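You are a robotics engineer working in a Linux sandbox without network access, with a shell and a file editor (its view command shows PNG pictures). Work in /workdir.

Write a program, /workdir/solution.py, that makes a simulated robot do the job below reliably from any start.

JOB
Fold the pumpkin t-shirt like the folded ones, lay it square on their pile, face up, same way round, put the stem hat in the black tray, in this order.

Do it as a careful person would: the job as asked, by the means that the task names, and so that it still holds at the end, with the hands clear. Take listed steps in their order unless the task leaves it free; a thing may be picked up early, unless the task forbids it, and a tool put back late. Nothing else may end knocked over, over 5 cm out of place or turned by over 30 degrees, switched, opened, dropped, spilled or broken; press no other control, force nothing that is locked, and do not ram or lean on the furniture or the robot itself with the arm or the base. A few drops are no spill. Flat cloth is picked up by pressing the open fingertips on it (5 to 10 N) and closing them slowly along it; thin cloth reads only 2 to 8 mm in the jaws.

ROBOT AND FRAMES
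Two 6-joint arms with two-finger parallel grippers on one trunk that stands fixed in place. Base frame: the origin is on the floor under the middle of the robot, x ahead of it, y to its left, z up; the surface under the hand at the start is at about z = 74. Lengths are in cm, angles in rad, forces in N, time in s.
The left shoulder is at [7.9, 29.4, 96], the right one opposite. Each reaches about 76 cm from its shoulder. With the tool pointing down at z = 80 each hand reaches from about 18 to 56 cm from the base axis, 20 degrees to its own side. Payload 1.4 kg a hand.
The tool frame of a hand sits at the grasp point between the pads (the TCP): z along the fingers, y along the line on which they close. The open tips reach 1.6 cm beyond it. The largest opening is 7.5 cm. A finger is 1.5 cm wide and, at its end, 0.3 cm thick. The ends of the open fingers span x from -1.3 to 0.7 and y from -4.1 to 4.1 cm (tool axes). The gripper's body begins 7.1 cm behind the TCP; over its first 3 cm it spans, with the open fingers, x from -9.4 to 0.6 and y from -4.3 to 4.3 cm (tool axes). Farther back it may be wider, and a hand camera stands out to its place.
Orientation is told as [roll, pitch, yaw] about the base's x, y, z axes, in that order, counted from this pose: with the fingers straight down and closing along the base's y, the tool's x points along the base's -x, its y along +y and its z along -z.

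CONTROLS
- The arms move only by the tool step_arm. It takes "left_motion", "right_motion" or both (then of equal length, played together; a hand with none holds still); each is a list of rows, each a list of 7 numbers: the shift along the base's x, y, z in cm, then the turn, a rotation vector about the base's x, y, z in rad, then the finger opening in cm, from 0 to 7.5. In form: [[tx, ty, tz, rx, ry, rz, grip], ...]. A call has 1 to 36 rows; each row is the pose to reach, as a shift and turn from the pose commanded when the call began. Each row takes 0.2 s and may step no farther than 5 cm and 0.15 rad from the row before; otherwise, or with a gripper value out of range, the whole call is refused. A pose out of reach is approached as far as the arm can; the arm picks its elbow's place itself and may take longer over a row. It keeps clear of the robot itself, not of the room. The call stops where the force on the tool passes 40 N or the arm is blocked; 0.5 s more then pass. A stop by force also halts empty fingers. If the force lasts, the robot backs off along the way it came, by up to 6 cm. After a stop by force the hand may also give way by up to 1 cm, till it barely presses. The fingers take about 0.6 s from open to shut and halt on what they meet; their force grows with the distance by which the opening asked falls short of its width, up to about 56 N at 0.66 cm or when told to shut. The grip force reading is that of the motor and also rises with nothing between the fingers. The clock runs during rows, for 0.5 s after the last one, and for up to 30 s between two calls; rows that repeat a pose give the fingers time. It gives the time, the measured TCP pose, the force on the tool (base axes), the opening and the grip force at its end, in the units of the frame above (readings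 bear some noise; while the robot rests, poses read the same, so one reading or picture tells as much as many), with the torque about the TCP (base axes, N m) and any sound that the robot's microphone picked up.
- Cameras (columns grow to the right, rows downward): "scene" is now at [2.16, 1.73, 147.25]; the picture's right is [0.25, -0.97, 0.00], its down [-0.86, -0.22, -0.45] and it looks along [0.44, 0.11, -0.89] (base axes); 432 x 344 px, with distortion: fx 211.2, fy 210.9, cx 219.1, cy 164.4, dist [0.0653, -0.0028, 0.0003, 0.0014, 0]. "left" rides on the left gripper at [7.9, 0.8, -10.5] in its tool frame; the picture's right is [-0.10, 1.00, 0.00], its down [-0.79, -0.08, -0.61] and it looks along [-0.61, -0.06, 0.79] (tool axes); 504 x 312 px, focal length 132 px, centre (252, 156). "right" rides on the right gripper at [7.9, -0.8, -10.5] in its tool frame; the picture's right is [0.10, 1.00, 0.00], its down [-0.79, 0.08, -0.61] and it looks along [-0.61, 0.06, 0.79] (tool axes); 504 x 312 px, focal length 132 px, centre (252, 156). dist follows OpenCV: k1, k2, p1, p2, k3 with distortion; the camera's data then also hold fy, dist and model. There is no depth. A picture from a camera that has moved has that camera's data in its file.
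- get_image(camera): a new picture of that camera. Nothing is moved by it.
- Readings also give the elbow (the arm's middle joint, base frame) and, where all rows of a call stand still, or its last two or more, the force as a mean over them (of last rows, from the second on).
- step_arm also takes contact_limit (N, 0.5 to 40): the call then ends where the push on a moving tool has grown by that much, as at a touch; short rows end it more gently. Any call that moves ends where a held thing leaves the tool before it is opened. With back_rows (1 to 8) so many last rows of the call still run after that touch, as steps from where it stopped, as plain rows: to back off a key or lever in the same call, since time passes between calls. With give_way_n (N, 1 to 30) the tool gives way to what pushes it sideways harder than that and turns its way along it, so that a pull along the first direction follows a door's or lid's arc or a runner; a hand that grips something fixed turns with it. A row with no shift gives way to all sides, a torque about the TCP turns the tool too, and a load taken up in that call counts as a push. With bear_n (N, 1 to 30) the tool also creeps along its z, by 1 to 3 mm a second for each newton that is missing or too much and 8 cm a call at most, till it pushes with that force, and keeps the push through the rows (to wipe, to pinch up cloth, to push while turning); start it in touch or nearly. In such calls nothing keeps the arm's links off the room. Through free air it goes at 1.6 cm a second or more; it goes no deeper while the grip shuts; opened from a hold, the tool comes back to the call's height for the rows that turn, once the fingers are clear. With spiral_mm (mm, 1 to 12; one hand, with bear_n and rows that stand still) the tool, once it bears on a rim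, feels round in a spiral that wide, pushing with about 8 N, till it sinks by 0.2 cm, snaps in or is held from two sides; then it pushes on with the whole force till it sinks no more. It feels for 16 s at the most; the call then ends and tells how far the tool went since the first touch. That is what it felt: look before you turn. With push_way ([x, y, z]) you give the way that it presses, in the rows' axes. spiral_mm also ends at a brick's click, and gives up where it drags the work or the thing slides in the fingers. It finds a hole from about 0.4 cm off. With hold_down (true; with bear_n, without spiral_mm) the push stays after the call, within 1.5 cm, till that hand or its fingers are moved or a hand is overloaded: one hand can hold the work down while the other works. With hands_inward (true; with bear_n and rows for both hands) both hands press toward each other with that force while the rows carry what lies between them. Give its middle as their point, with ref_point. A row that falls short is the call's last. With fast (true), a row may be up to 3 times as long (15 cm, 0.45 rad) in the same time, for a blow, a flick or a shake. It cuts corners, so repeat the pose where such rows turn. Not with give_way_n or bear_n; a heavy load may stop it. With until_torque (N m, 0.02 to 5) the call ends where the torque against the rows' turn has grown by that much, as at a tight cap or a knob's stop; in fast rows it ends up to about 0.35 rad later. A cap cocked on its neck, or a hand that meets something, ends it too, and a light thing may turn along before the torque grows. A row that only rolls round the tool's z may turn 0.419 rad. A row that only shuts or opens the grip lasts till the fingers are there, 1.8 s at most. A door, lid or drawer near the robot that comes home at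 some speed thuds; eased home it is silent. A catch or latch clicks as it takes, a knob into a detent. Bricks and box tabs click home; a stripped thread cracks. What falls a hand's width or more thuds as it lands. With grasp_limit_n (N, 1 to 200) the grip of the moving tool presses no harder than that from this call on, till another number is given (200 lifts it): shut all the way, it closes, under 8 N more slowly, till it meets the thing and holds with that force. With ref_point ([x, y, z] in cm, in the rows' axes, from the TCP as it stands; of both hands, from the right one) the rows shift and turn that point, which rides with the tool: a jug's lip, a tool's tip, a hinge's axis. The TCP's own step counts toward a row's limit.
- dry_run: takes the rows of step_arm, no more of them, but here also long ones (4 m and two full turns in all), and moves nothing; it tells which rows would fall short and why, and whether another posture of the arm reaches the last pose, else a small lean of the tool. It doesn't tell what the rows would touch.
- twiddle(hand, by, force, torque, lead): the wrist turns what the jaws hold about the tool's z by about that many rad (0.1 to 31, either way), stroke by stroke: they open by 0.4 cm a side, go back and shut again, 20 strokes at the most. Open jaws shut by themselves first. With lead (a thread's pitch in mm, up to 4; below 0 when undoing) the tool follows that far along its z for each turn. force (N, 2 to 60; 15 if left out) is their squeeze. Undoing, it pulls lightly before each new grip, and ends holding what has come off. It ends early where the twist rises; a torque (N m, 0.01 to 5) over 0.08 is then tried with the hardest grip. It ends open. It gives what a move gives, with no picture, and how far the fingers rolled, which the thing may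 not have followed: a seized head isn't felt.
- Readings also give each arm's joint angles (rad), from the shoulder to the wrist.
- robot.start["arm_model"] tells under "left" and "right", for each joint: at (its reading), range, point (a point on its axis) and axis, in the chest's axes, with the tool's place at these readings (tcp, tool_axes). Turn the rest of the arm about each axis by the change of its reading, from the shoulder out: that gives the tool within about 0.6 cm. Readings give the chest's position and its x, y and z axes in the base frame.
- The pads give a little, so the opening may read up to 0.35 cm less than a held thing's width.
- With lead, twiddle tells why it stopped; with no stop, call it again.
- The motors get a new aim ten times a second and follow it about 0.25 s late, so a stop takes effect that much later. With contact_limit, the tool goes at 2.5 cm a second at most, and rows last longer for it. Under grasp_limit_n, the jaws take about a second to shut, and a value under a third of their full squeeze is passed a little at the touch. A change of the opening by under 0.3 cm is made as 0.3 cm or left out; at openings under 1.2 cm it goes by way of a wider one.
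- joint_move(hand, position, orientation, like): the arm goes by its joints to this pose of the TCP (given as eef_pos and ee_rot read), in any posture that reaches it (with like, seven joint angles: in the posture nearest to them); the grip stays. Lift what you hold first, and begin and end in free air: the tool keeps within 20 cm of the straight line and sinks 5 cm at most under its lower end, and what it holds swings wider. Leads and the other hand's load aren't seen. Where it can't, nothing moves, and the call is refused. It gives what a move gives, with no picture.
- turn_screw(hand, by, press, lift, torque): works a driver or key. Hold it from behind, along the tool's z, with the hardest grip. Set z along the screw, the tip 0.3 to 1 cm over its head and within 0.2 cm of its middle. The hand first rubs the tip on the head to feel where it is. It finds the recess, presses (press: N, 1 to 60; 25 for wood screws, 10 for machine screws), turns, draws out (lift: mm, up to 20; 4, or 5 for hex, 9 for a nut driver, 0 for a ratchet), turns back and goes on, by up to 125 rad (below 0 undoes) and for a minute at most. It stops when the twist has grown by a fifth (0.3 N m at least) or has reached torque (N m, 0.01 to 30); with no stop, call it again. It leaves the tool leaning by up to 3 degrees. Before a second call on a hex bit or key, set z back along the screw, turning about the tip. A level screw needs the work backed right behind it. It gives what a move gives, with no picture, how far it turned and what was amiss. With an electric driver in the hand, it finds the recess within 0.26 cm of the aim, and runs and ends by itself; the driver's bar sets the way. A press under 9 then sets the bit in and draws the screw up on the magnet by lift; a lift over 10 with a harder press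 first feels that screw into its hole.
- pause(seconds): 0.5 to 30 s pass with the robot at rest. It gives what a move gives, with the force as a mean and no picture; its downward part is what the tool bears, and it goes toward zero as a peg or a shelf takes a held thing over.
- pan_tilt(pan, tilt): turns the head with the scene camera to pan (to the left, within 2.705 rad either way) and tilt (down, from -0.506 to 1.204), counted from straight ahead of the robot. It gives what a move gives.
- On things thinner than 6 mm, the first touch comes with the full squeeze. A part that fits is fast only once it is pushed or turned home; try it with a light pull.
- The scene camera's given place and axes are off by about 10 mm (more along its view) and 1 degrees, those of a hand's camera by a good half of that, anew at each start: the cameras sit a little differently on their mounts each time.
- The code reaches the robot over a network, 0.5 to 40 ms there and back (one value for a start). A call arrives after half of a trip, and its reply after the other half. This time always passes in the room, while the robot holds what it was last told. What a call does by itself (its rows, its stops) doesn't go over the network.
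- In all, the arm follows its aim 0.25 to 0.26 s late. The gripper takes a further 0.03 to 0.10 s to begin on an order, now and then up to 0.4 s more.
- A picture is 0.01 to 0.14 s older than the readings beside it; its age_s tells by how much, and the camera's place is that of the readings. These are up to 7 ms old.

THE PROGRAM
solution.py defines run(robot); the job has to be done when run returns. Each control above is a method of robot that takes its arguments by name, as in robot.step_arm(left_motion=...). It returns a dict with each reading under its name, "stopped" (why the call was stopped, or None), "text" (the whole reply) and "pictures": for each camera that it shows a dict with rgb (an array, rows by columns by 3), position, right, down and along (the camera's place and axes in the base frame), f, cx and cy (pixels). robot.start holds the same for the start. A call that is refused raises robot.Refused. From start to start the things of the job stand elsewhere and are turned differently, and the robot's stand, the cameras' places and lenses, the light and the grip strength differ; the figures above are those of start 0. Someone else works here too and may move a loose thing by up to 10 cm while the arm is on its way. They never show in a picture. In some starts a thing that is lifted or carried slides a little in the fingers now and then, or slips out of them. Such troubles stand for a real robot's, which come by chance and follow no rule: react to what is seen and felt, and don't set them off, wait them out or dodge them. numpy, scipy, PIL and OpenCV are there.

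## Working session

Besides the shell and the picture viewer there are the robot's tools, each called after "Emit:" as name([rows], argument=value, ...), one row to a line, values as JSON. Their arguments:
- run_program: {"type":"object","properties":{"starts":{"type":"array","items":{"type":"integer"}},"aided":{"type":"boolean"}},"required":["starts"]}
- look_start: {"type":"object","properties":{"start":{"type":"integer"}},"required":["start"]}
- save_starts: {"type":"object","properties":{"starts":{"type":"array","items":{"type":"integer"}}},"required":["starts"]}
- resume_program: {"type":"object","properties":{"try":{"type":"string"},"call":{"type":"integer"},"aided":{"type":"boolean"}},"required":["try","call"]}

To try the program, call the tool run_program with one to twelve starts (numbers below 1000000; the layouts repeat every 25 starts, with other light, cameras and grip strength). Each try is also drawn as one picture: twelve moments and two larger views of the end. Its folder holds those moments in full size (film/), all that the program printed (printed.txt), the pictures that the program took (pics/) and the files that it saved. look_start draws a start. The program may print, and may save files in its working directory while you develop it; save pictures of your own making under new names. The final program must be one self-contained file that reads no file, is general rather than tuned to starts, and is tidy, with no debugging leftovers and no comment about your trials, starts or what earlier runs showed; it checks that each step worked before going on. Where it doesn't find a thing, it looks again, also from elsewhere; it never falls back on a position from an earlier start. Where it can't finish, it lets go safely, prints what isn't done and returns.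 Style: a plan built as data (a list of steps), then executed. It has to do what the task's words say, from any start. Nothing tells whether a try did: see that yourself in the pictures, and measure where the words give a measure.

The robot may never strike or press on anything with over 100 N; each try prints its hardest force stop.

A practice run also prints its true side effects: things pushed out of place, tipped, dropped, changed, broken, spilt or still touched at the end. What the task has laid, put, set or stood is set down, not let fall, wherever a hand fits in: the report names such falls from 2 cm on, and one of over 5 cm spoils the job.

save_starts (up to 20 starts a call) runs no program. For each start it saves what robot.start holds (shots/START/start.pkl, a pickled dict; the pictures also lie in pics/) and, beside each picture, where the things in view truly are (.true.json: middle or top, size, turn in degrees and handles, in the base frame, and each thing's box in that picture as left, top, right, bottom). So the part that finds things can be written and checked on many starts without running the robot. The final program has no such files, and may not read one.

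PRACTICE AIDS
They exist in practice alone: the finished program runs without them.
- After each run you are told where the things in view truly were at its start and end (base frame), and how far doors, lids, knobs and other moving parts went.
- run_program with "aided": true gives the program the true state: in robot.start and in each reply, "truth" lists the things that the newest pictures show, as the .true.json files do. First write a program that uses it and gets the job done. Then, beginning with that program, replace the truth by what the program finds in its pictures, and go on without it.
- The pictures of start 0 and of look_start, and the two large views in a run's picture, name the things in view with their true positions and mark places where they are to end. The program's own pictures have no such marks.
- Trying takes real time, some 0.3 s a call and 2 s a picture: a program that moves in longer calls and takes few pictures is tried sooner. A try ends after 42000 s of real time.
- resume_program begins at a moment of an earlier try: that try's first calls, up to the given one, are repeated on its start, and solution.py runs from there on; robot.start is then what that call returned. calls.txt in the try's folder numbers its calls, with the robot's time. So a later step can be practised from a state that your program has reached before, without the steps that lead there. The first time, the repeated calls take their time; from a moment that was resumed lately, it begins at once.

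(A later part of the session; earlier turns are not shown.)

Emit:
run_program(starts=[432,433,434,435,436,437,438,439,442,443,444,445], aided=false)

```text
start 432: the program ran to its end; ended at 237 s after 187 calls; force stops 0; side effects: none; picture: runs/040_start432/film.png
truly, at the start (base frame, cm): pumpkin t-shirt middle [39.7, 23.5, 74.2], its own corners (two of the hem, then the upper outer ends) [[19.2, 8.4, 74.2], [19.2, 38.6, 74.3], [49.8, 46.5, 74.3], [49.8, 0.5, 74.3]], the middle of its top edge [57.7, 23.5, 74.2], 100% lying open; stem hat middle [52.7, -5.8, 76.3], turned -72.0 degrees; tray top [47.7, -16.5, 74.4], turned -90.0 degrees; folded pumpkin t-shirt middle [28.2, -11.6, 77.0], turned -87.0 degrees; folded pumpkin t-shirt middle [28.9, -12.2, 75.0], turned -89.0 degrees; red tie bar middle [55.7, -58.8, 75.2], turned 0.0 degrees; black tray middle [47.7, -16.5, 74.9], turned -90.0 degrees; blue plug middle [40.2, 54.6, 74.7], turned 90.0 degrees; blue eye lever middle [56.5, -63.5, 75.3], turned 0.0 degrees; red plug middle [48.2, 54.3, 74.7], turned 90.0 degrees; blue eye lever middle [56.5, -68.5, 75.3], turned 0.0 degrees
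truly, at the end (base frame, cm): pumpkin t-shirt middle [27.4, -11.4, 79.2], its own corners (two of the hem, then the upper outer ends) [[36.6, -7.7, 78.7], [35.3, -18.7, 78.6], [28.9, -8.0, 79.0], [29.1, -14.1, 78.6]], the middle of its top edge [36.5, -11.6, 78.8], 29% lying open; stem hat middle [47.9, -16.0, 76.7], turned -85.0 degrees; tray top [47.7, -16.5, 74.4], turned -90.0 degrees; blue plug middle [40.2, 54.6, 74.7], turned 90.0 degrees; yellow plug middle [44.2, 61.6, 74.7], turned 90.0 degrees; red plug middle [48.2, 54.3, 74.7], turned 90.0 degrees; folded pumpkin t-shirt middle [28.2, -11.6, 77.0], turned -87.0 degrees; folded pumpkin t-shirt middle [28.9, -12.2, 75.0], turned -89.0 degrees; red tie bar middle [55.7, -58.8, 75.2], turned 0.0 degrees; black tray middle [47.7, -16.5, 74.9], turned -90.0 degrees

start 433: the program ran to its end; ended at 259 s after 203 calls; force stops 0; side effects: stem hat was let fall 3 cm into its place; picture: runs/040_start433/film.png
truly, at the start (base frame, cm): pumpkin t-shirt middle [44.3, 14.6, 74.2], its own corners (two of the hem, then the upper outer ends) [[24.4, -1.3, 74.2], [23.2, 28.8, 74.3], [53.5, 38.0, 74.3], [55.3, -8.0, 74.3]], the middle of its top edge [62.3, 15.3, 74.2], 100% lying open; stem hat middle [60.3, -15.6, 76.3], turned 111.0 degrees; tray top [52.7, -26.5, 74.4], turned -90.0 degrees; folded pumpkin t-shirt middle [33.4, -19.4, 77.0], turned -85.0 degrees; folded pumpkin t-shirt middle [34.1, -19.8, 75.0], turned -87.0 degrees; black tray middle [52.7, -26.5, 74.9], turned -90.0 degrees
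truly, at the end (base frame, cm): pumpkin t-shirt middle [32.7, -20.3, 79.4], its own corners (two of the hem, then the upper outer ends) [[40.7, -16.1, 79.6], [38.8, -24.4, 78.5], [35.3, -17.2, 79.8], [36.0, -23.3, 78.6]], the middle of its top edge [42.1, -18.6, 78.7], 26% lying open; stem hat middle [54.1, -25.0, 76.7], turned 117.0 degrees; tray top [52.7, -26.5, 74.4], turned -90.0 degrees; blue plug middle [45.2, 44.6, 74.7], turned 90.0 degrees; black plug middle [41.2, 65.3, 74.7], turned 90.0 degrees; folded pumpkin t-shirt middle [33.4, -19.4, 77.0], turned -85.0 degrees; yellow plug middle [49.2, 51.6, 74.7], turned 90.0 degrees; folded pumpkin t-shirt middle [34.1, -19.8, 75.0], turned -87.0 degrees; red plug middle [53.2, 44.3, 74.7], turned 90.0 degrees; black tray middle [52.7, -26.5, 74.9], turned -90.0 degrees
Trouble in 'take the folded shirt by its open end': the hem is not in the grip
Trouble in 'put the hat in the tray': stopped in row 7 (right hand): the held thing left the tool; the commanded pose is now the measured one

start 434: the program ran to its end; ended at 228 s after 173 calls; force stops 0; side effects: none; picture: runs/040_start434/film.png
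truly, at the start (base frame, cm): pumpkin t-shirt middle [37.7, 25.2, 74.2], its own corners (two of the hem, then the upper outer ends) [[17.7, 9.5, 74.2], [16.7, 39.6, 74.2], [47.0, 48.6, 74.3], [48.5, 2.5, 74.3]], the middle of its top edge [55.7, 25.8, 74.2], 100% lying open; stem hat middle [55.5, 1.6, 76.3], turned 169.0 degrees; tray top [47.7, -16.5, 74.4], turned -90.0 degrees; folded pumpkin t-shirt middle [28.2, -9.8, 77.0], turned -89.0 degrees; folded pumpkin t-shirt middle [28.8, -10.5, 75.0], turned -92.0 degrees; black tray middle [47.7, -16.5, 74.9], turned -90.0 degrees; blue plug middle [40.2, 54.6, 74.7], turned 90.0 degrees; red plug middle [48.2, 54.3, 74.7], turned 90.0 degrees
truly, at the end (base frame, cm): pumpkin t-shirt middle [26.4, -9.3, 79.5], its own corners (two of the hem, then the upper outer ends) [[33.6, -5.1, 78.9], [34.3, -14.4, 78.7], [28.1, -5.9, 79.8], [30.5, -11.9, 78.6]], the middle of its top edge [35.9, -9.5, 78.2], 27% lying open; stem hat middle [48.8, -15.9, 76.7], turned 174.0 degrees; tray top [47.7, -16.5, 74.4], turned -90.0 degrees; blue plug middle [40.2, 54.6, 74.7], turned 90.0 degrees; yellow plug middle [44.2, 61.6, 74.7], turned 90.0 degrees; red plug middle [48.2, 54.3, 74.7], turned 90.0 degrees; folded pumpkin t-shirt middle [28.1, -9.8, 77.0], turned -89.0 degrees; folded pumpkin t-shirt middle [28.8, -10.5, 75.0], turned -92.0 degrees; red tie bar middle [55.7, -58.8, 75.2], turned 0.0 degrees; black tray middle [47.7, -16.5, 74.9], turned -90.0 degrees

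start 435: the program ran to its end; ended at 215 s after 172 calls; force stops 0; side effects: none; picture: runs/040_start435/film.png
truly, at the start (base frame, cm): pumpkin t-shirt middle [47.3, 14.7, 74.2], its own corners (two of the hem, then the upper outer ends) [[26.2, 0.4, 74.2], [27.4, 30.5, 74.2], [58.2, 37.3, 74.3], [56.5, -8.7, 74.3]], the middle of its top edge [65.3, 14.0, 74.2], 100% lying open; stem hat middle [56.9, -14.4, 76.3], turned -6.0 degrees; tray top [52.7, -26.5, 74.4], turned -90.0 degrees; folded pumpkin t-shirt middle [32.7, -19.5, 77.0], turned -89.0 degrees; folded pumpkin t-shirt middle [33.4, -20.2, 75.0], turned -92.0 degrees; blue plug middle [45.2, 44.6, 74.7], turned 90.0 degrees; black tray middle [52.7, -26.5, 74.9], turned -90.0 degrees; red plug middle [53.2, 44.3, 74.7], turned 90.0 degrees
truly, at the end (base frame, cm): pumpkin t-shirt middle [31.2, -19.3, 79.3], its own corners (two of the hem, then the upper outer ends) [[38.5, -15.4, 78.7], [37.8, -24.4, 78.6], [34.5, -16.0, 79.3], [34.2, -23.3, 79.2]], the middle of its top edge [41.3, -19.3, 78.2], 29% lying open; stem hat middle [53.9, -26.8, 76.7], turned -7.0 degrees; tray top [52.7, -26.5, 74.4], turned -90.0 degrees; blue plug middle [45.2, 44.6, 74.7], turned 90.0 degrees; black plug middle [41.2, 65.3, 74.7], turned 90.0 degrees; folded pumpkin t-shirt middle [32.7, -19.5, 77.0], turned -89.0 degrees; yellow plug middle [49.2, 51.6, 74.7], turned 90.0 degrees; folded pumpkin t-shirt middle [33.4, -20.2, 75.0], turned -92.0 degrees; red plug middle [53.2, 44.3, 74.7], turned 90.0 degrees; black tray middle [52.7, -26.5, 74.9], turned -90.0 degrees

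start 436: the program ran to its end; ended at 234 s after 183 calls; force stops 0; side effects: none; picture: runs/040_start436/film.png
truly, at the start (base frame, cm): pumpkin t-shirt middle [40.7, 10.6, 74.2], its own corners (two of the hem, then the upper outer ends) [[20.2, -4.5, 74.2], [20.1, 25.6, 74.2], [50.7, 33.7, 74.3], [50.9, -12.4, 74.3]], the middle of its top edge [58.7, 10.7, 74.2], 100% lying open; stem hat middle [63.7, -19.2, 76.3], turned 158.0 degrees; tray top [52.7, -31.5, 74.4], turned -90.0 degrees; folded pumpkin t-shirt middle [32.9, -23.2, 77.0], turned -85.0 degrees; folded pumpkin t-shirt middle [33.6, -23.7, 75.0], turned -88.0 degrees; black tray middle [52.7, -31.5, 74.9], turned -90.0 degrees; blue plug middle [45.2, 39.6, 74.7], turned 90.0 degrees
truly, at the end (base frame, cm): pumpkin t-shirt middle [31.7, -23.5, 79.3], its own corners (two of the hem, then the upper outer ends) [[39.8, -17.5, 78.6], [40.0, -25.7, 78.6], [32.0, -20.5, 78.9], [33.5, -25.6, 78.5]], the middle of its top edge [41.2, -23.1, 78.3], 28% lying open; stem hat middle [53.4, -31.7, 76.7], turned 174.0 degrees; tray top [52.7, -31.5, 74.4], turned -90.0 degrees; folded pumpkin t-shirt middle [32.9, -23.2, 77.0], turned -85.0 degrees; black plug middle [41.2, 60.3, 74.7], turned 90.0 degrees; folded pumpkin t-shirt middle [33.6, -23.7, 75.0], turned -88.0 degrees; blue plug middle [45.2, 39.6, 74.7], turned 90.0 degrees; yellow plug middle [49.2, 46.6, 74.7], turned 90.0 degrees; red plug middle [53.2, 39.3, 74.7], turned 90.0 degrees; black tray middle [52.7, -31.5, 74.9], turned -90.0 degrees

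start 437: the program ran to its end; ended at 222 s after 172 calls; force stops 0; side effects: none; picture: runs/040_start437/film.png
truly, at the start (base frame, cm): pumpkin t-shirt middle [48.7, 15.5, 74.2], its own corners (two of the hem, then the upper outer ends) [[28.1, 0.6, 74.2], [28.3, 30.7, 74.2], [59.0, 38.4, 74.3], [58.6, -7.6, 74.3]], the middle of its top edge [66.7, 15.3, 74.2], 100% lying open; stem hat middle [63.0, -12.7, 76.3], turned 70.0 degrees; tray top [52.7, -26.5, 74.4], turned -90.0 degrees; folded pumpkin t-shirt middle [33.4, -18.1, 77.0], turned -92.0 degrees; folded pumpkin t-shirt middle [34.0, -18.8, 75.0], turned -95.0 degrees; black tray middle [52.7, -26.5, 74.9], turned -90.0 degrees; blue plug middle [45.2, 44.6, 74.7], turned 90.0 degrees; red plug middle [53.2, 44.3, 74.7], turned 90.0 degrees
truly, at the end (base frame, cm): pumpkin t-shirt middle [31.9, -18.1, 79.5], its own corners (two of the hem, then the upper outer ends) [[39.4, -16.1, 78.8], [38.4, -24.7, 78.6], [34.3, -15.0, 79.6], [33.3, -22.4, 78.7]], the middle of its top edge [41.8, -18.4, 78.3], 28% lying open; stem hat middle [53.4, -26.4, 76.7], turned 86.0 degrees; tray top [52.7, -26.5, 74.4], turned -90.0 degrees; blue plug middle [45.2, 44.6, 74.7], turned 90.0 degrees; black plug middle [41.2, 65.3, 74.7], turned 90.0 degrees; folded pumpkin t-shirt middle [33.4, -18.1, 77.0], turned -92.0 degrees; yellow plug middle [49.2, 51.6, 74.7], turned 90.0 degrees; folded pumpkin t-shirt middle [34.0, -18.8, 75.0], turned -95.0 degrees; red plug middle [53.2, 44.3, 74.7], turned 90.0 degrees; black tray middle [52.7, -26.5, 74.9], turned -90.0 degrees

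start 438: the program ran to its end; ended at 221 s after 176 calls; force stops 0; side effects: none; picture: runs/040_start438/film.png
truly, at the start (base frame, cm): pumpkin t-shirt middle [44.7, 13.5, 74.2], its own corners (two of the hem, then the upper outer ends) [[24.2, -1.6, 74.2], [24.2, 28.6, 74.3], [54.8, 36.5, 74.3], [54.8, -9.5, 74.3]], the middle of its top edge [62.7, 13.5, 74.2], 100% lying open; stem hat middle [60.2, -8.5, 76.3], turned -95.0 degrees; tray top [52.7, -26.5, 74.4], turned -90.0 degrees; folded pumpkin t-shirt middle [33.5, -21.6, 77.0], turned -89.0 degrees; blue plug middle [45.2, 44.6, 74.7], turned 90.0 degrees; folded pumpkin t-shirt middle [34.2, -22.2, 75.0], turned -91.0 degrees; red plug middle [53.2, 44.3, 74.7], turned 90.0 degrees; black tray middle [52.7, -26.5, 74.9], turned -90.0 degrees; yellow plug middle [49.2, 51.6, 74.7], turned 90.0 degrees
truly, at the end (base frame, cm): pumpkin t-shirt middle [31.7, -21.8, 79.3], its own corners (two of the hem, then the upper outer ends) [[39.5, -17.4, 78.9], [39.4, -26.7, 78.5], [34.0, -18.0, 80.0], [35.8, -24.4, 78.6]], the middle of its top edge [41.7, -21.3, 78.2], 29% lying open; stem hat middle [53.0, -26.1, 76.7], turned -58.0 degrees; tray top [52.7, -26.5, 74.4], turned -90.0 degrees; folded pumpkin t-shirt middle [33.5, -21.6, 77.0], turned -89.0 degrees; blue plug middle [45.2, 44.6, 74.7], turned 90.0 degrees; black plug middle [41.2, 65.3, 74.7], turned 90.0 degrees; folded pumpkin t-shirt middle [34.2, -22.2, 75.0], turned -91.0 degrees; yellow plug middle [49.2, 51.6, 74.7], turned 90.0 degrees; red plug middle [53.2, 44.3, 74.7], turned 90.0 degrees; black tray middle [52.7, -26.5, 74.9], turned -90.0 degrees

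start 439: the program ran to its end; ended at 192 s after 155 calls; force stops 1, the hardest at 40 N; side effects: none; picture: runs/040_start439/film.png
truly, at the start (base frame, cm): pumpkin t-shirt middle [42.8, 15.5, 74.2], its own corners (two of the hem, then the upper outer ends) [[22.5, 0.1, 74.2], [22.0, 30.2, 74.2], [52.5, 38.7, 74.3], [53.3, -7.3, 74.3]], the middle of its top edge [60.8, 15.8, 74.2], 100% lying open; stem hat middle [62.8, -7.1, 76.3], turned -70.0 degrees; tray top [52.7, -26.5, 74.4], turned -90.0 degrees; folded pumpkin t-shirt middle [33.3, -17.8, 77.0], turned -86.0 degrees; folded pumpkin t-shirt middle [34.0, -18.4, 75.0], turned -88.0 degrees; black tray middle [52.7, -26.5, 74.9], turned -90.0 degrees
truly, at the end (base frame, cm): pumpkin t-shirt middle [30.6, -17.1, 79.5], its own corners (two of the hem, then the upper outer ends) [[37.8, -12.4, 79.3], [35.2, -21.8, 78.5], [33.7, -13.0, 79.6], [34.6, -18.5, 78.6]], the middle of its top edge [40.8, -16.9, 78.2], 28% lying open; stem hat middle [53.4, -26.2, 76.7], turned -62.0 degrees; tray top [52.7, -26.5, 74.4], turned -90.0 degrees; blue plug middle [45.2, 44.6, 74.7], turned 90.0 degrees; black plug middle [41.2, 65.3, 74.7], turned 90.0 degrees; folded pumpkin t-shirt middle [33.3, -17.8, 77.0], turned -86.0 degrees; yellow plug middle [49.2, 51.6, 74.7], turned 90.0 degrees; folded pumpkin t-shirt middle [34.0, -18.4, 75.0], turned -88.0 degrees; red plug middle [53.2, 44.3, 74.7], turned 90.0 degrees; black tray middle [52.7, -26.5, 74.9], turned -90.0 degrees
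Trouble in 'put the hat in the tray': stopped in row 1 (right hand): the force on the tool passed its limit at 40 N (the readings are from after the stop); the commanded pose is now the measured one

start 442: the program ran to its end; ended at 217 s after 169 calls; force stops 0; side effects: none; picture: runs/040_start442/film.png
truly, at the start (base frame, cm): pumpkin t-shirt middle [41.8, 14.7, 74.2], its own corners (two of the hem, then the upper outer ends) [[21.4, -0.5, 74.2], [21.2, 29.6, 74.2], [51.7, 37.8, 74.3], [52.0, -8.2, 74.3]], the middle of its top edge [59.8, 14.8, 74.2], 100% lying open; stem hat middle [61.0, -10.2, 76.3], turned -88.0 degrees; tray top [52.7, -26.5, 74.4], turned -90.0 degrees; folded pumpkin t-shirt middle [32.6, -22.1, 77.0], turned -88.0 degrees; folded pumpkin t-shirt middle [33.3, -22.8, 75.0], turned -90.0 degrees; black tray middle [52.7, -26.5, 74.9], turned -90.0 degrees; blue plug middle [45.2, 44.6, 74.7], turned 90.0 degrees
truly, at the end (base frame, cm): pumpkin t-shirt middle [30.9, -22.1, 79.4], its own corners (two of the hem, then the upper outer ends) [[38.9, -16.9, 78.8], [38.1, -26.9, 78.6], [33.3, -18.9, 79.6], [34.6, -24.1, 78.6]], the middle of its top edge [38.8, -23.1, 79.0], 27% lying open; stem hat middle [53.1, -25.4, 76.7], turned -63.0 degrees; tray top [52.7, -26.5, 74.4], turned -90.0 degrees; folded pumpkin t-shirt middle [32.6, -22.1, 77.0], turned -88.0 degrees; blue plug middle [45.2, 44.6, 74.7], turned 90.0 degrees; folded pumpkin t-shirt middle [33.3, -22.8, 75.0], turned -90.0 degrees; black plug middle [41.2, 65.3, 74.7], turned 90.0 degrees; yellow plug middle [49.2, 51.6, 74.7], turned 90.0 degrees; red plug middle [53.2, 44.3, 74.7], turned 90.0 degrees; black tray middle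 [52.7, -26.5, 74.9], turned -90.0 degrees

start 443: the program ran to its end; ended at 231 s after 180 calls; force stops 0; side effects: none; picture: runs/040_start443/film.png
truly, at the start (base frame, cm): pumpkin t-shirt middle [39.6, 24.9, 74.2], its own corners (two of the hem, then the upper outer ends) [[19.8, 8.9, 74.2], [18.4, 39.0, 74.3], [48.6, 48.4, 74.3], [50.7, 2.4, 74.3]], the middle of its top edge [57.6, 25.7, 74.2], 100% lying open; stem hat middle [53.9, -2.2, 76.3], turned 62.0 degrees; tray top [47.7, -16.5, 74.4], turned -90.0 degrees; folded pumpkin t-shirt middle [28.5, -11.6, 77.0], turned -89.0 degrees; folded pumpkin t-shirt middle [29.2, -12.2, 75.0], turned -91.0 degrees; black tray middle [47.7, -16.5, 74.9], turned -90.0 degrees; blue plug middle [40.2, 54.6, 74.7], turned 90.0 degrees; red plug middle [48.2, 54.3, 74.7], turned 90.0 degrees
truly, at the end (base frame, cm): pumpkin t-shirt middle [27.6, -11.5, 79.3], its own corners (two of the hem, then the upper outer ends) [[36.9, -7.1, 78.9], [35.6, -17.2, 78.7], [28.2, -7.9, 79.9], [30.5, -14.5, 78.7]], the middle of its top edge [36.8, -11.8, 78.8], 27% lying open; stem hat middle [48.0, -16.8, 76.7], turned 79.0 degrees; tray top [47.7, -16.5, 74.4], turned -90.0 degrees; blue plug middle [40.2, 54.6, 74.7], turned 90.0 degrees; yellow plug middle [44.2, 61.6, 74.7], turned 90.0 degrees; red plug middle [48.2, 54.3, 74.7], turned 90.0 degrees; black plug middle [36.2, 75.3, 74.7], turned 90.0 degrees; folded pumpkin t-shirt middle [28.5, -11.6, 77.0], turned -89.0 degrees; folded pumpkin t-shirt middle [29.2, -12.2, 75.0], turned -91.0 degrees; red tie bar middle [55.7, -58.8, 75.2], turned 0.0 degrees; black tray middle [47.7, -16.5, 74.9], turned -90.0 degrees; blue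 eye lever middle [56.5, -63.5, 75.3], turned 0.0 degrees

start 444: the program ran to its end; ended at 249 s after 191 calls; force stops 0; side effects: none; picture: runs/040_start444/film.png
truly, at the start (base frame, cm): pumpkin t-shirt middle [45.6, 24.6, 74.2], its own corners (two of the hem, then the upper outer ends) [[25.5, 9.0, 74.2], [24.7, 39.1, 74.3], [55.1, 47.9, 74.3], [56.3, 1.9, 74.3]], the middle of its top edge [63.6, 25.1, 74.2], 100% lying open; stem hat middle [64.1, -3.9, 76.3], turned -107.0 degrees; tray top [52.7, -16.5, 74.4], turned -90.0 degrees; folded pumpkin t-shirt middle [33.7, -10.6, 77.0], turned -92.0 degrees; folded pumpkin t-shirt middle [34.3, -11.2, 75.0], turned -94.0 degrees; black tray middle [52.7, -16.5, 74.9], turned -90.0 degrees; blue plug middle [45.2, 54.6, 74.7], turned 90.0 degrees; red plug middle [53.2, 54.3, 74.7], turned 90.0 degrees
truly, at the end (base frame, cm): pumpkin t-shirt middle [32.4, -9.8, 79.2], its own corners (two of the hem, then the upper outer ends) [[39.8, -5.6, 79.0], [39.5, -16.7, 78.7], [35.4, -6.2, 79.0], [36.1, -11.5, 78.6]], the middle of its top edge [42.1, -10.3, 78.2], 30% lying open; stem hat middle [52.6, -15.9, 76.7], turned -86.0 degrees; tray top [52.7, -16.5, 74.4], turned -90.0 degrees; blue plug middle [45.2, 54.6, 74.7], turned 90.0 degrees; yellow plug middle [49.2, 61.6, 74.7], turned 90.0 degrees; red plug middle [53.2, 54.3, 74.7], turned 90.0 degrees; folded pumpkin t-shirt middle [33.7, -10.6, 77.0], turned -92.0 degrees; folded pumpkin t-shirt middle [34.3, -11.2, 75.0], turned -94.0 degrees

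start 445: the program ran to its end; ended at 225 s after 173 calls; force stops 0; side effects: none; picture: runs/040_start445/film.png
truly, at the start (base frame, cm): pumpkin t-shirt middle [47.5, 9.4, 74.2], its own corners (two of the hem, then the upper outer ends) [[26.6, -5.1, 74.2], [27.4, 25.0, 74.2], [58.2, 32.1, 74.3], [57.0, -13.9, 74.3]], the middle of its top edge [65.5, 8.9, 74.2], 100% lying open; stem hat middle [55.5, -21.1, 76.3], turned 158.0 degrees; tray top [52.7, -31.5, 74.4], turned -90.0 degrees; folded pumpkin t-shirt middle [33.3, -25.8, 77.0], turned -93.0 degrees; folded pumpkin t-shirt middle [33.8, -26.5, 75.0], turned -95.0 degrees; black tray middle [52.7, -31.5, 74.9], turned -90.0 degrees; blue plug middle [45.2, 39.6, 74.7], turned 90.0 degrees
truly, at the end (base frame, cm): pumpkin t-shirt middle [30.9, -25.0, 79.3], its own corners (two of the hem, then the upper outer ends) [[39.1, -21.9, 78.8], [37.7, -30.3, 78.7], [34.4, -22.0, 79.3], [34.5, -27.0, 78.6]], the middle of its top edge [40.9, -26.6, 78.2], 30% lying open; stem hat middle [52.8, -31.7, 76.7], turned 149.0 degrees; tray top [52.7, -31.5, 74.4], turned -90.0 degrees; folded pumpkin t-shirt middle [33.3, -25.8, 77.0], turned -93.0 degrees; folded pumpkin t-shirt middle [33.8, -26.5, 75.0], turned -95.0 degrees; black plug middle [41.2, 60.3, 74.7], turned 90.0 degrees; black tray middle [52.7, -31.5, 74.9], turned -90.0 degrees; red plug middle [53.2, 39.3, 74.7], turned 90.0 degrees
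```

```bash
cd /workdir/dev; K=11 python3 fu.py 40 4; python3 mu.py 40
```

```text
432: pile w 16.7 u -9.6..9.4 sh 8.2,8.3| laid w med 18.9 max 19.7 L 10.1/10.3 R -9.1/-9.4 u -9.6..10.1 len 19.7 sh 10.1,8.3
433: pile w 17.1 u -9.8..9.5 sh 8.4,8.3| laid w med 18.6 max 19.4 L 9.2/9.6 R -9.3/-9.8 u -10.1..10.0 len 20.2 sh 8.4,8.8
434: pile w 16.8 u -9.6..9.6 sh 8.4,8.4| laid w med 17.8 max 18.6 L 9.1/9.4 R -8.6/-9.2 u -9.8..9.5 len 19.3 sh 8.2,9.0
435: pile w 17.4 u -10.1..9.4 sh 8.4,8.3| laid w med 18.9 max 19.6 L 9.7/10.2 R -9.2/-9.4 u -11.2..10.3 len 21.5 sh 9.4,9.3
436: pile w 17.2 u -10.0..9.3 sh 8.3,8.1| laid w med 19.0 max 20.1 L 9.3/9.5 R -9.7/-10.6 u -10.3..10.3 len 20.6 sh 9.3,9.8
437: pile w 16.9 u -9.7..9.4 sh 8.3,8.3| laid w med 17.6 max 18.3 L 8.8/9.1 R -8.8/-9.2 u -10.3..9.6 len 19.9 sh 9.3,9.1
438: pile w 16.4 u -9.4..9.4 sh 8.4,8.1| laid w med 17.6 max 18.4 L 8.8/9.1 R -8.8/-9.3 u -10.7..10.1 len 20.9 sh 8.4,9.1
439: pile w 16.3 u -9.7..8.6 sh 7.5,7.4| laid w med 17.6 max 18.2 L 9.6/10.0 R -7.9/-8.1 u -11.2..8.0 len 19.2 sh 6.8,6.5
442: pile w 17.1 u -9.9..9.4 sh 8.5,8.3| laid w med 18.3 max 19.4 L 9.3/9.6 R -9.0/-9.8 u -10.7..8.9 len 19.6 sh 8.6,8.6
443: pile w 16.7 u -9.8..9.2 sh 8.1,8.0| laid w med 17.8 max 18.3 L 9.2/9.4 R -8.5/-8.9 u -9.8..10.0 len 19.8 sh 9.2,8.5
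444: pile w 16.9 u -9.9..9.5 sh 8.3,8.2| laid w med 18.8 max 19.5 L 10.2/10.6 R -8.5/-9.0 u -10.5..9.7 len 20.2 sh 9.6,8.9
445: pile w 17.0 u -9.6..9.6 sh 8.7,8.5| laid w med 18.5 max 19.7 L 10.2/10.5 R -8.4/-9.2 u -11.5..8.9 len 20.4 sh 8.5,8.0
```

View /workdir/v/o.png

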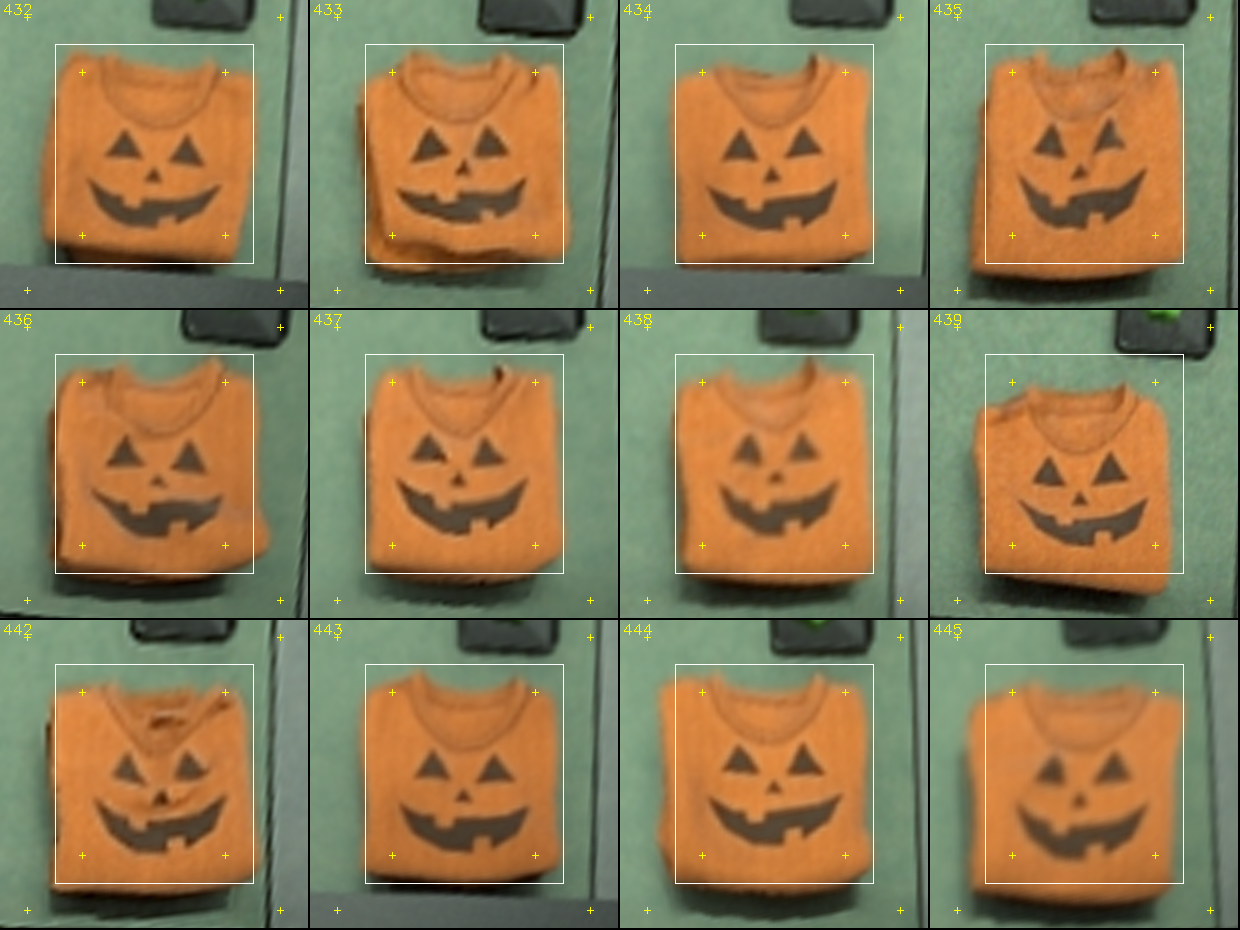

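```bash
cd /workdir/dev; tail -28 ../runs/040_start439/calls.txt | cut -c1-200; ls ../runs/040_start439/pics/*.png | xargs -n1 basename | tail -12 | tr '\n' ' '; ls ../runs/040_start439 ../runs/040_start439/film; cat hatu.py; python3 hatu.py 40 439,433
```

```text
128 164.2 s get_image
129 164.2 s get_image
130 164.3 s get_image
131 168.4 s step_arm
132 169.4 s step_arm
133 169.4 s get_image
134 170.5 s step_arm
135 170.5 s get_image
136 171.8 s step_arm
137 171.8 s get_image
138 172.8 s step_arm
139 172.8 s get_image
140 173.5 s step_arm
141 174.6 s step_arm
142 175.7 s step_arm
143 179.0 s step_arm
144 180.1 s step_arm
145 182.1 s step_arm
146 182.1 s get_image
147 183.0 s step_arm
148 183.0 s get_image
149 183.9 s step_arm
150 186.3 s step_arm
151 187.1 s step_arm
152 188.2 s step_arm
153 191.7 s step_arm
154 191.7 s get_image
155 191.8 s get_image
139_right.png 151_scene.png 152_scene.png 153_scene.png 156_right.png 158_right.png 160_right.png 162_right.png 170_right.png 173_right.png 179_scene.png 180_scene.png ../runs/040_start439:
calls.txt
film
film.png
pics
printed.txt
solution.py

../runs/040_start439/film:
00_0s.png
01_13s.png
02_34s.png
03_40s.png
04_55s.png
05_68s.png
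06_91s.png
07_109s.png
08_124s.png
09_159s.png
10_174s.png
11_192s.png
from hu import *
ims=[]
for s in sys.argv[2:]:
    fs=sorted(glob.glob(f'/workdir/runs/{int(sys.argv[1]):03d}_start{s}/pics/*.png')); e=eyes(fs)
    k=max(i for i,f in enumerate(fs) if '_left' in f and 'right' in fs[i+1] and i<len(fs)-2)
    for f in fs[k+2:]:
        if 'scene' in f:
            p=pic([x for x in fs if 'scene' in x][1]); g=G['white_balance'](p); p=pic(f); p['rgb']=(p['rgb']*g).astype('f4'); r=G['find_hat'](p,np.array([55,-15,74.])); print(s,os.path.basename(f),None if r is None else r.round(1)); continue
        h=e.at(f,7); near=e.P.tip*[1,1,0]+[0,0,74.6]; r=G['find_hat'](e.from_hand(h),near,True)
        print(s,os.path.basename(f),'tip',e.P.tip.round(1),'axis',e.P.axes[:,2].round(2),'hat',None if r is None else r.round(1),'mount',e.mount[h].round(1))
        im=cv2.convertScaleAbs(cv2.resize(e.p['rgb'][60:220,172:332,::-1],None,fx=1.5,fy=1.5,interpolation=cv2.INTER_CUBIC),alpha=1.25); cv2.putText(im,f'{s}/{os.path.basename(f)[:3]}',(5,15),0,.5,(0,255,255),1); ims.append(im)
cv2.imwrite('/workdir/v/o.png',tile(ims,7))Traceback (most recent call last):
  File "/workdir/dev/hatu.py", line 4, in <module>
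    fs=sorted(glob.glob(f'/workdir/runs/{int(sys.argv[1]):03d}_start{s}/pics/*.png')); e=eyes(fs)
                                                                                         ~~~~^^^^
  File "/workdir/dev/hu.py", line 20, in eyes
    h=e.at([f for f in fs if n in f][1],5.5); m=G['mount_error'](e.picture(h),e.P); e.mount[h]=np.zeros(3) if m is None else m
           ~~~~~~~~~~~~~~~~~~~~~~~~~^^^
IndexError: list index out of range
```

View /workdir/v/o.png

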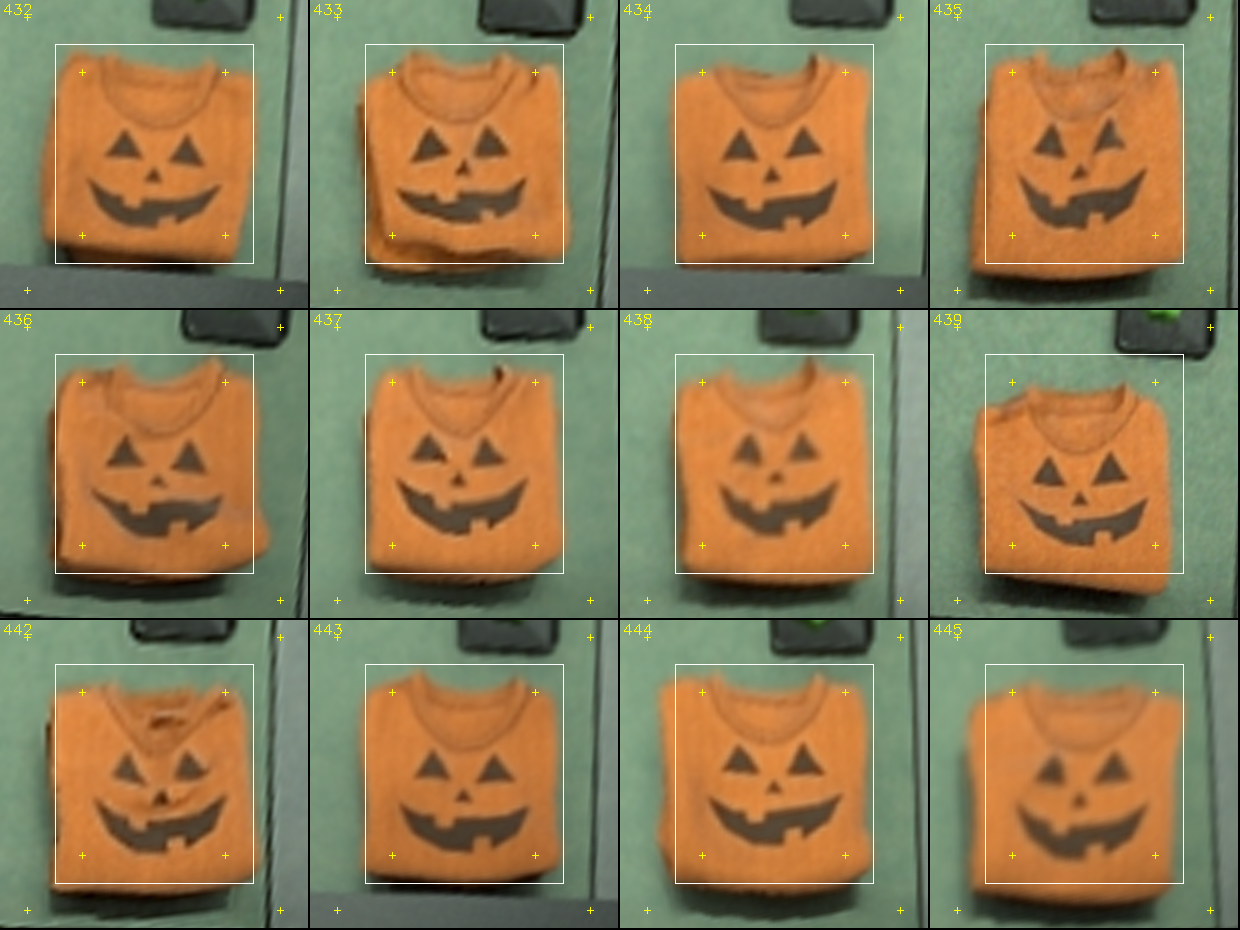

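```bash
cd /workdir; cmp solution.py dev/final_39.py && echo same; wc solution.py; ls; ls tries 2>/dev/null | tail -3; cat dev/hatu.py
```

```text
same
 1408  8314 66164 solution.py
dev
pics
runs
shots
solution.py
start0
v
from hu import *
ims=[]
for s in sys.argv[2:]:
    fs=sorted(glob.glob(f'/workdir/runs/{int(sys.argv[1]):03d}_start{s}/pics/*.png')); e=eyes(fs)
    k=max(i for i,f in enumerate(fs) if '_left' in f and 'right' in fs[i+1] and i<len(fs)-2)
    for f in fs[k+2:]:
        if 'scene' in f:
            p=pic([x for x in fs if 'scene' in x][1]); g=G['white_balance'](p); p=pic(f); p['rgb']=(p['rgb']*g).astype('f4'); r=G['find_hat'](p,np.array([55,-15,74.])); print(s,os.path.basename(f),None if r is None else r.round(1)); continue
        h=e.at(f,7); near=e.P.tip*[1,1,0]+[0,0,74.6]; r=G['find_hat'](e.from_hand(h),near,True)
        print(s,os.path.basename(f),'tip',e.P.tip.round(1),'axis',e.P.axes[:,2].round(2),'hat',None if r is None else r.round(1),'mount',e.mount[h].round(1))
        im=cv2.convertScaleAbs(cv2.resize(e.p['rgb'][60:220,172:332,::-1],None,fx=1.5,fy=1.5,interpolation=cv2.INTER_CUBIC),alpha=1.25); cv2.putText(im,f'{s}/{os.path.basename(f)[:3]}',(5,15),0,.5,(0,255,255),1); ims.append(im)
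cv2.imwrite('/workdir/v/o.png',tile(ims,7))
```

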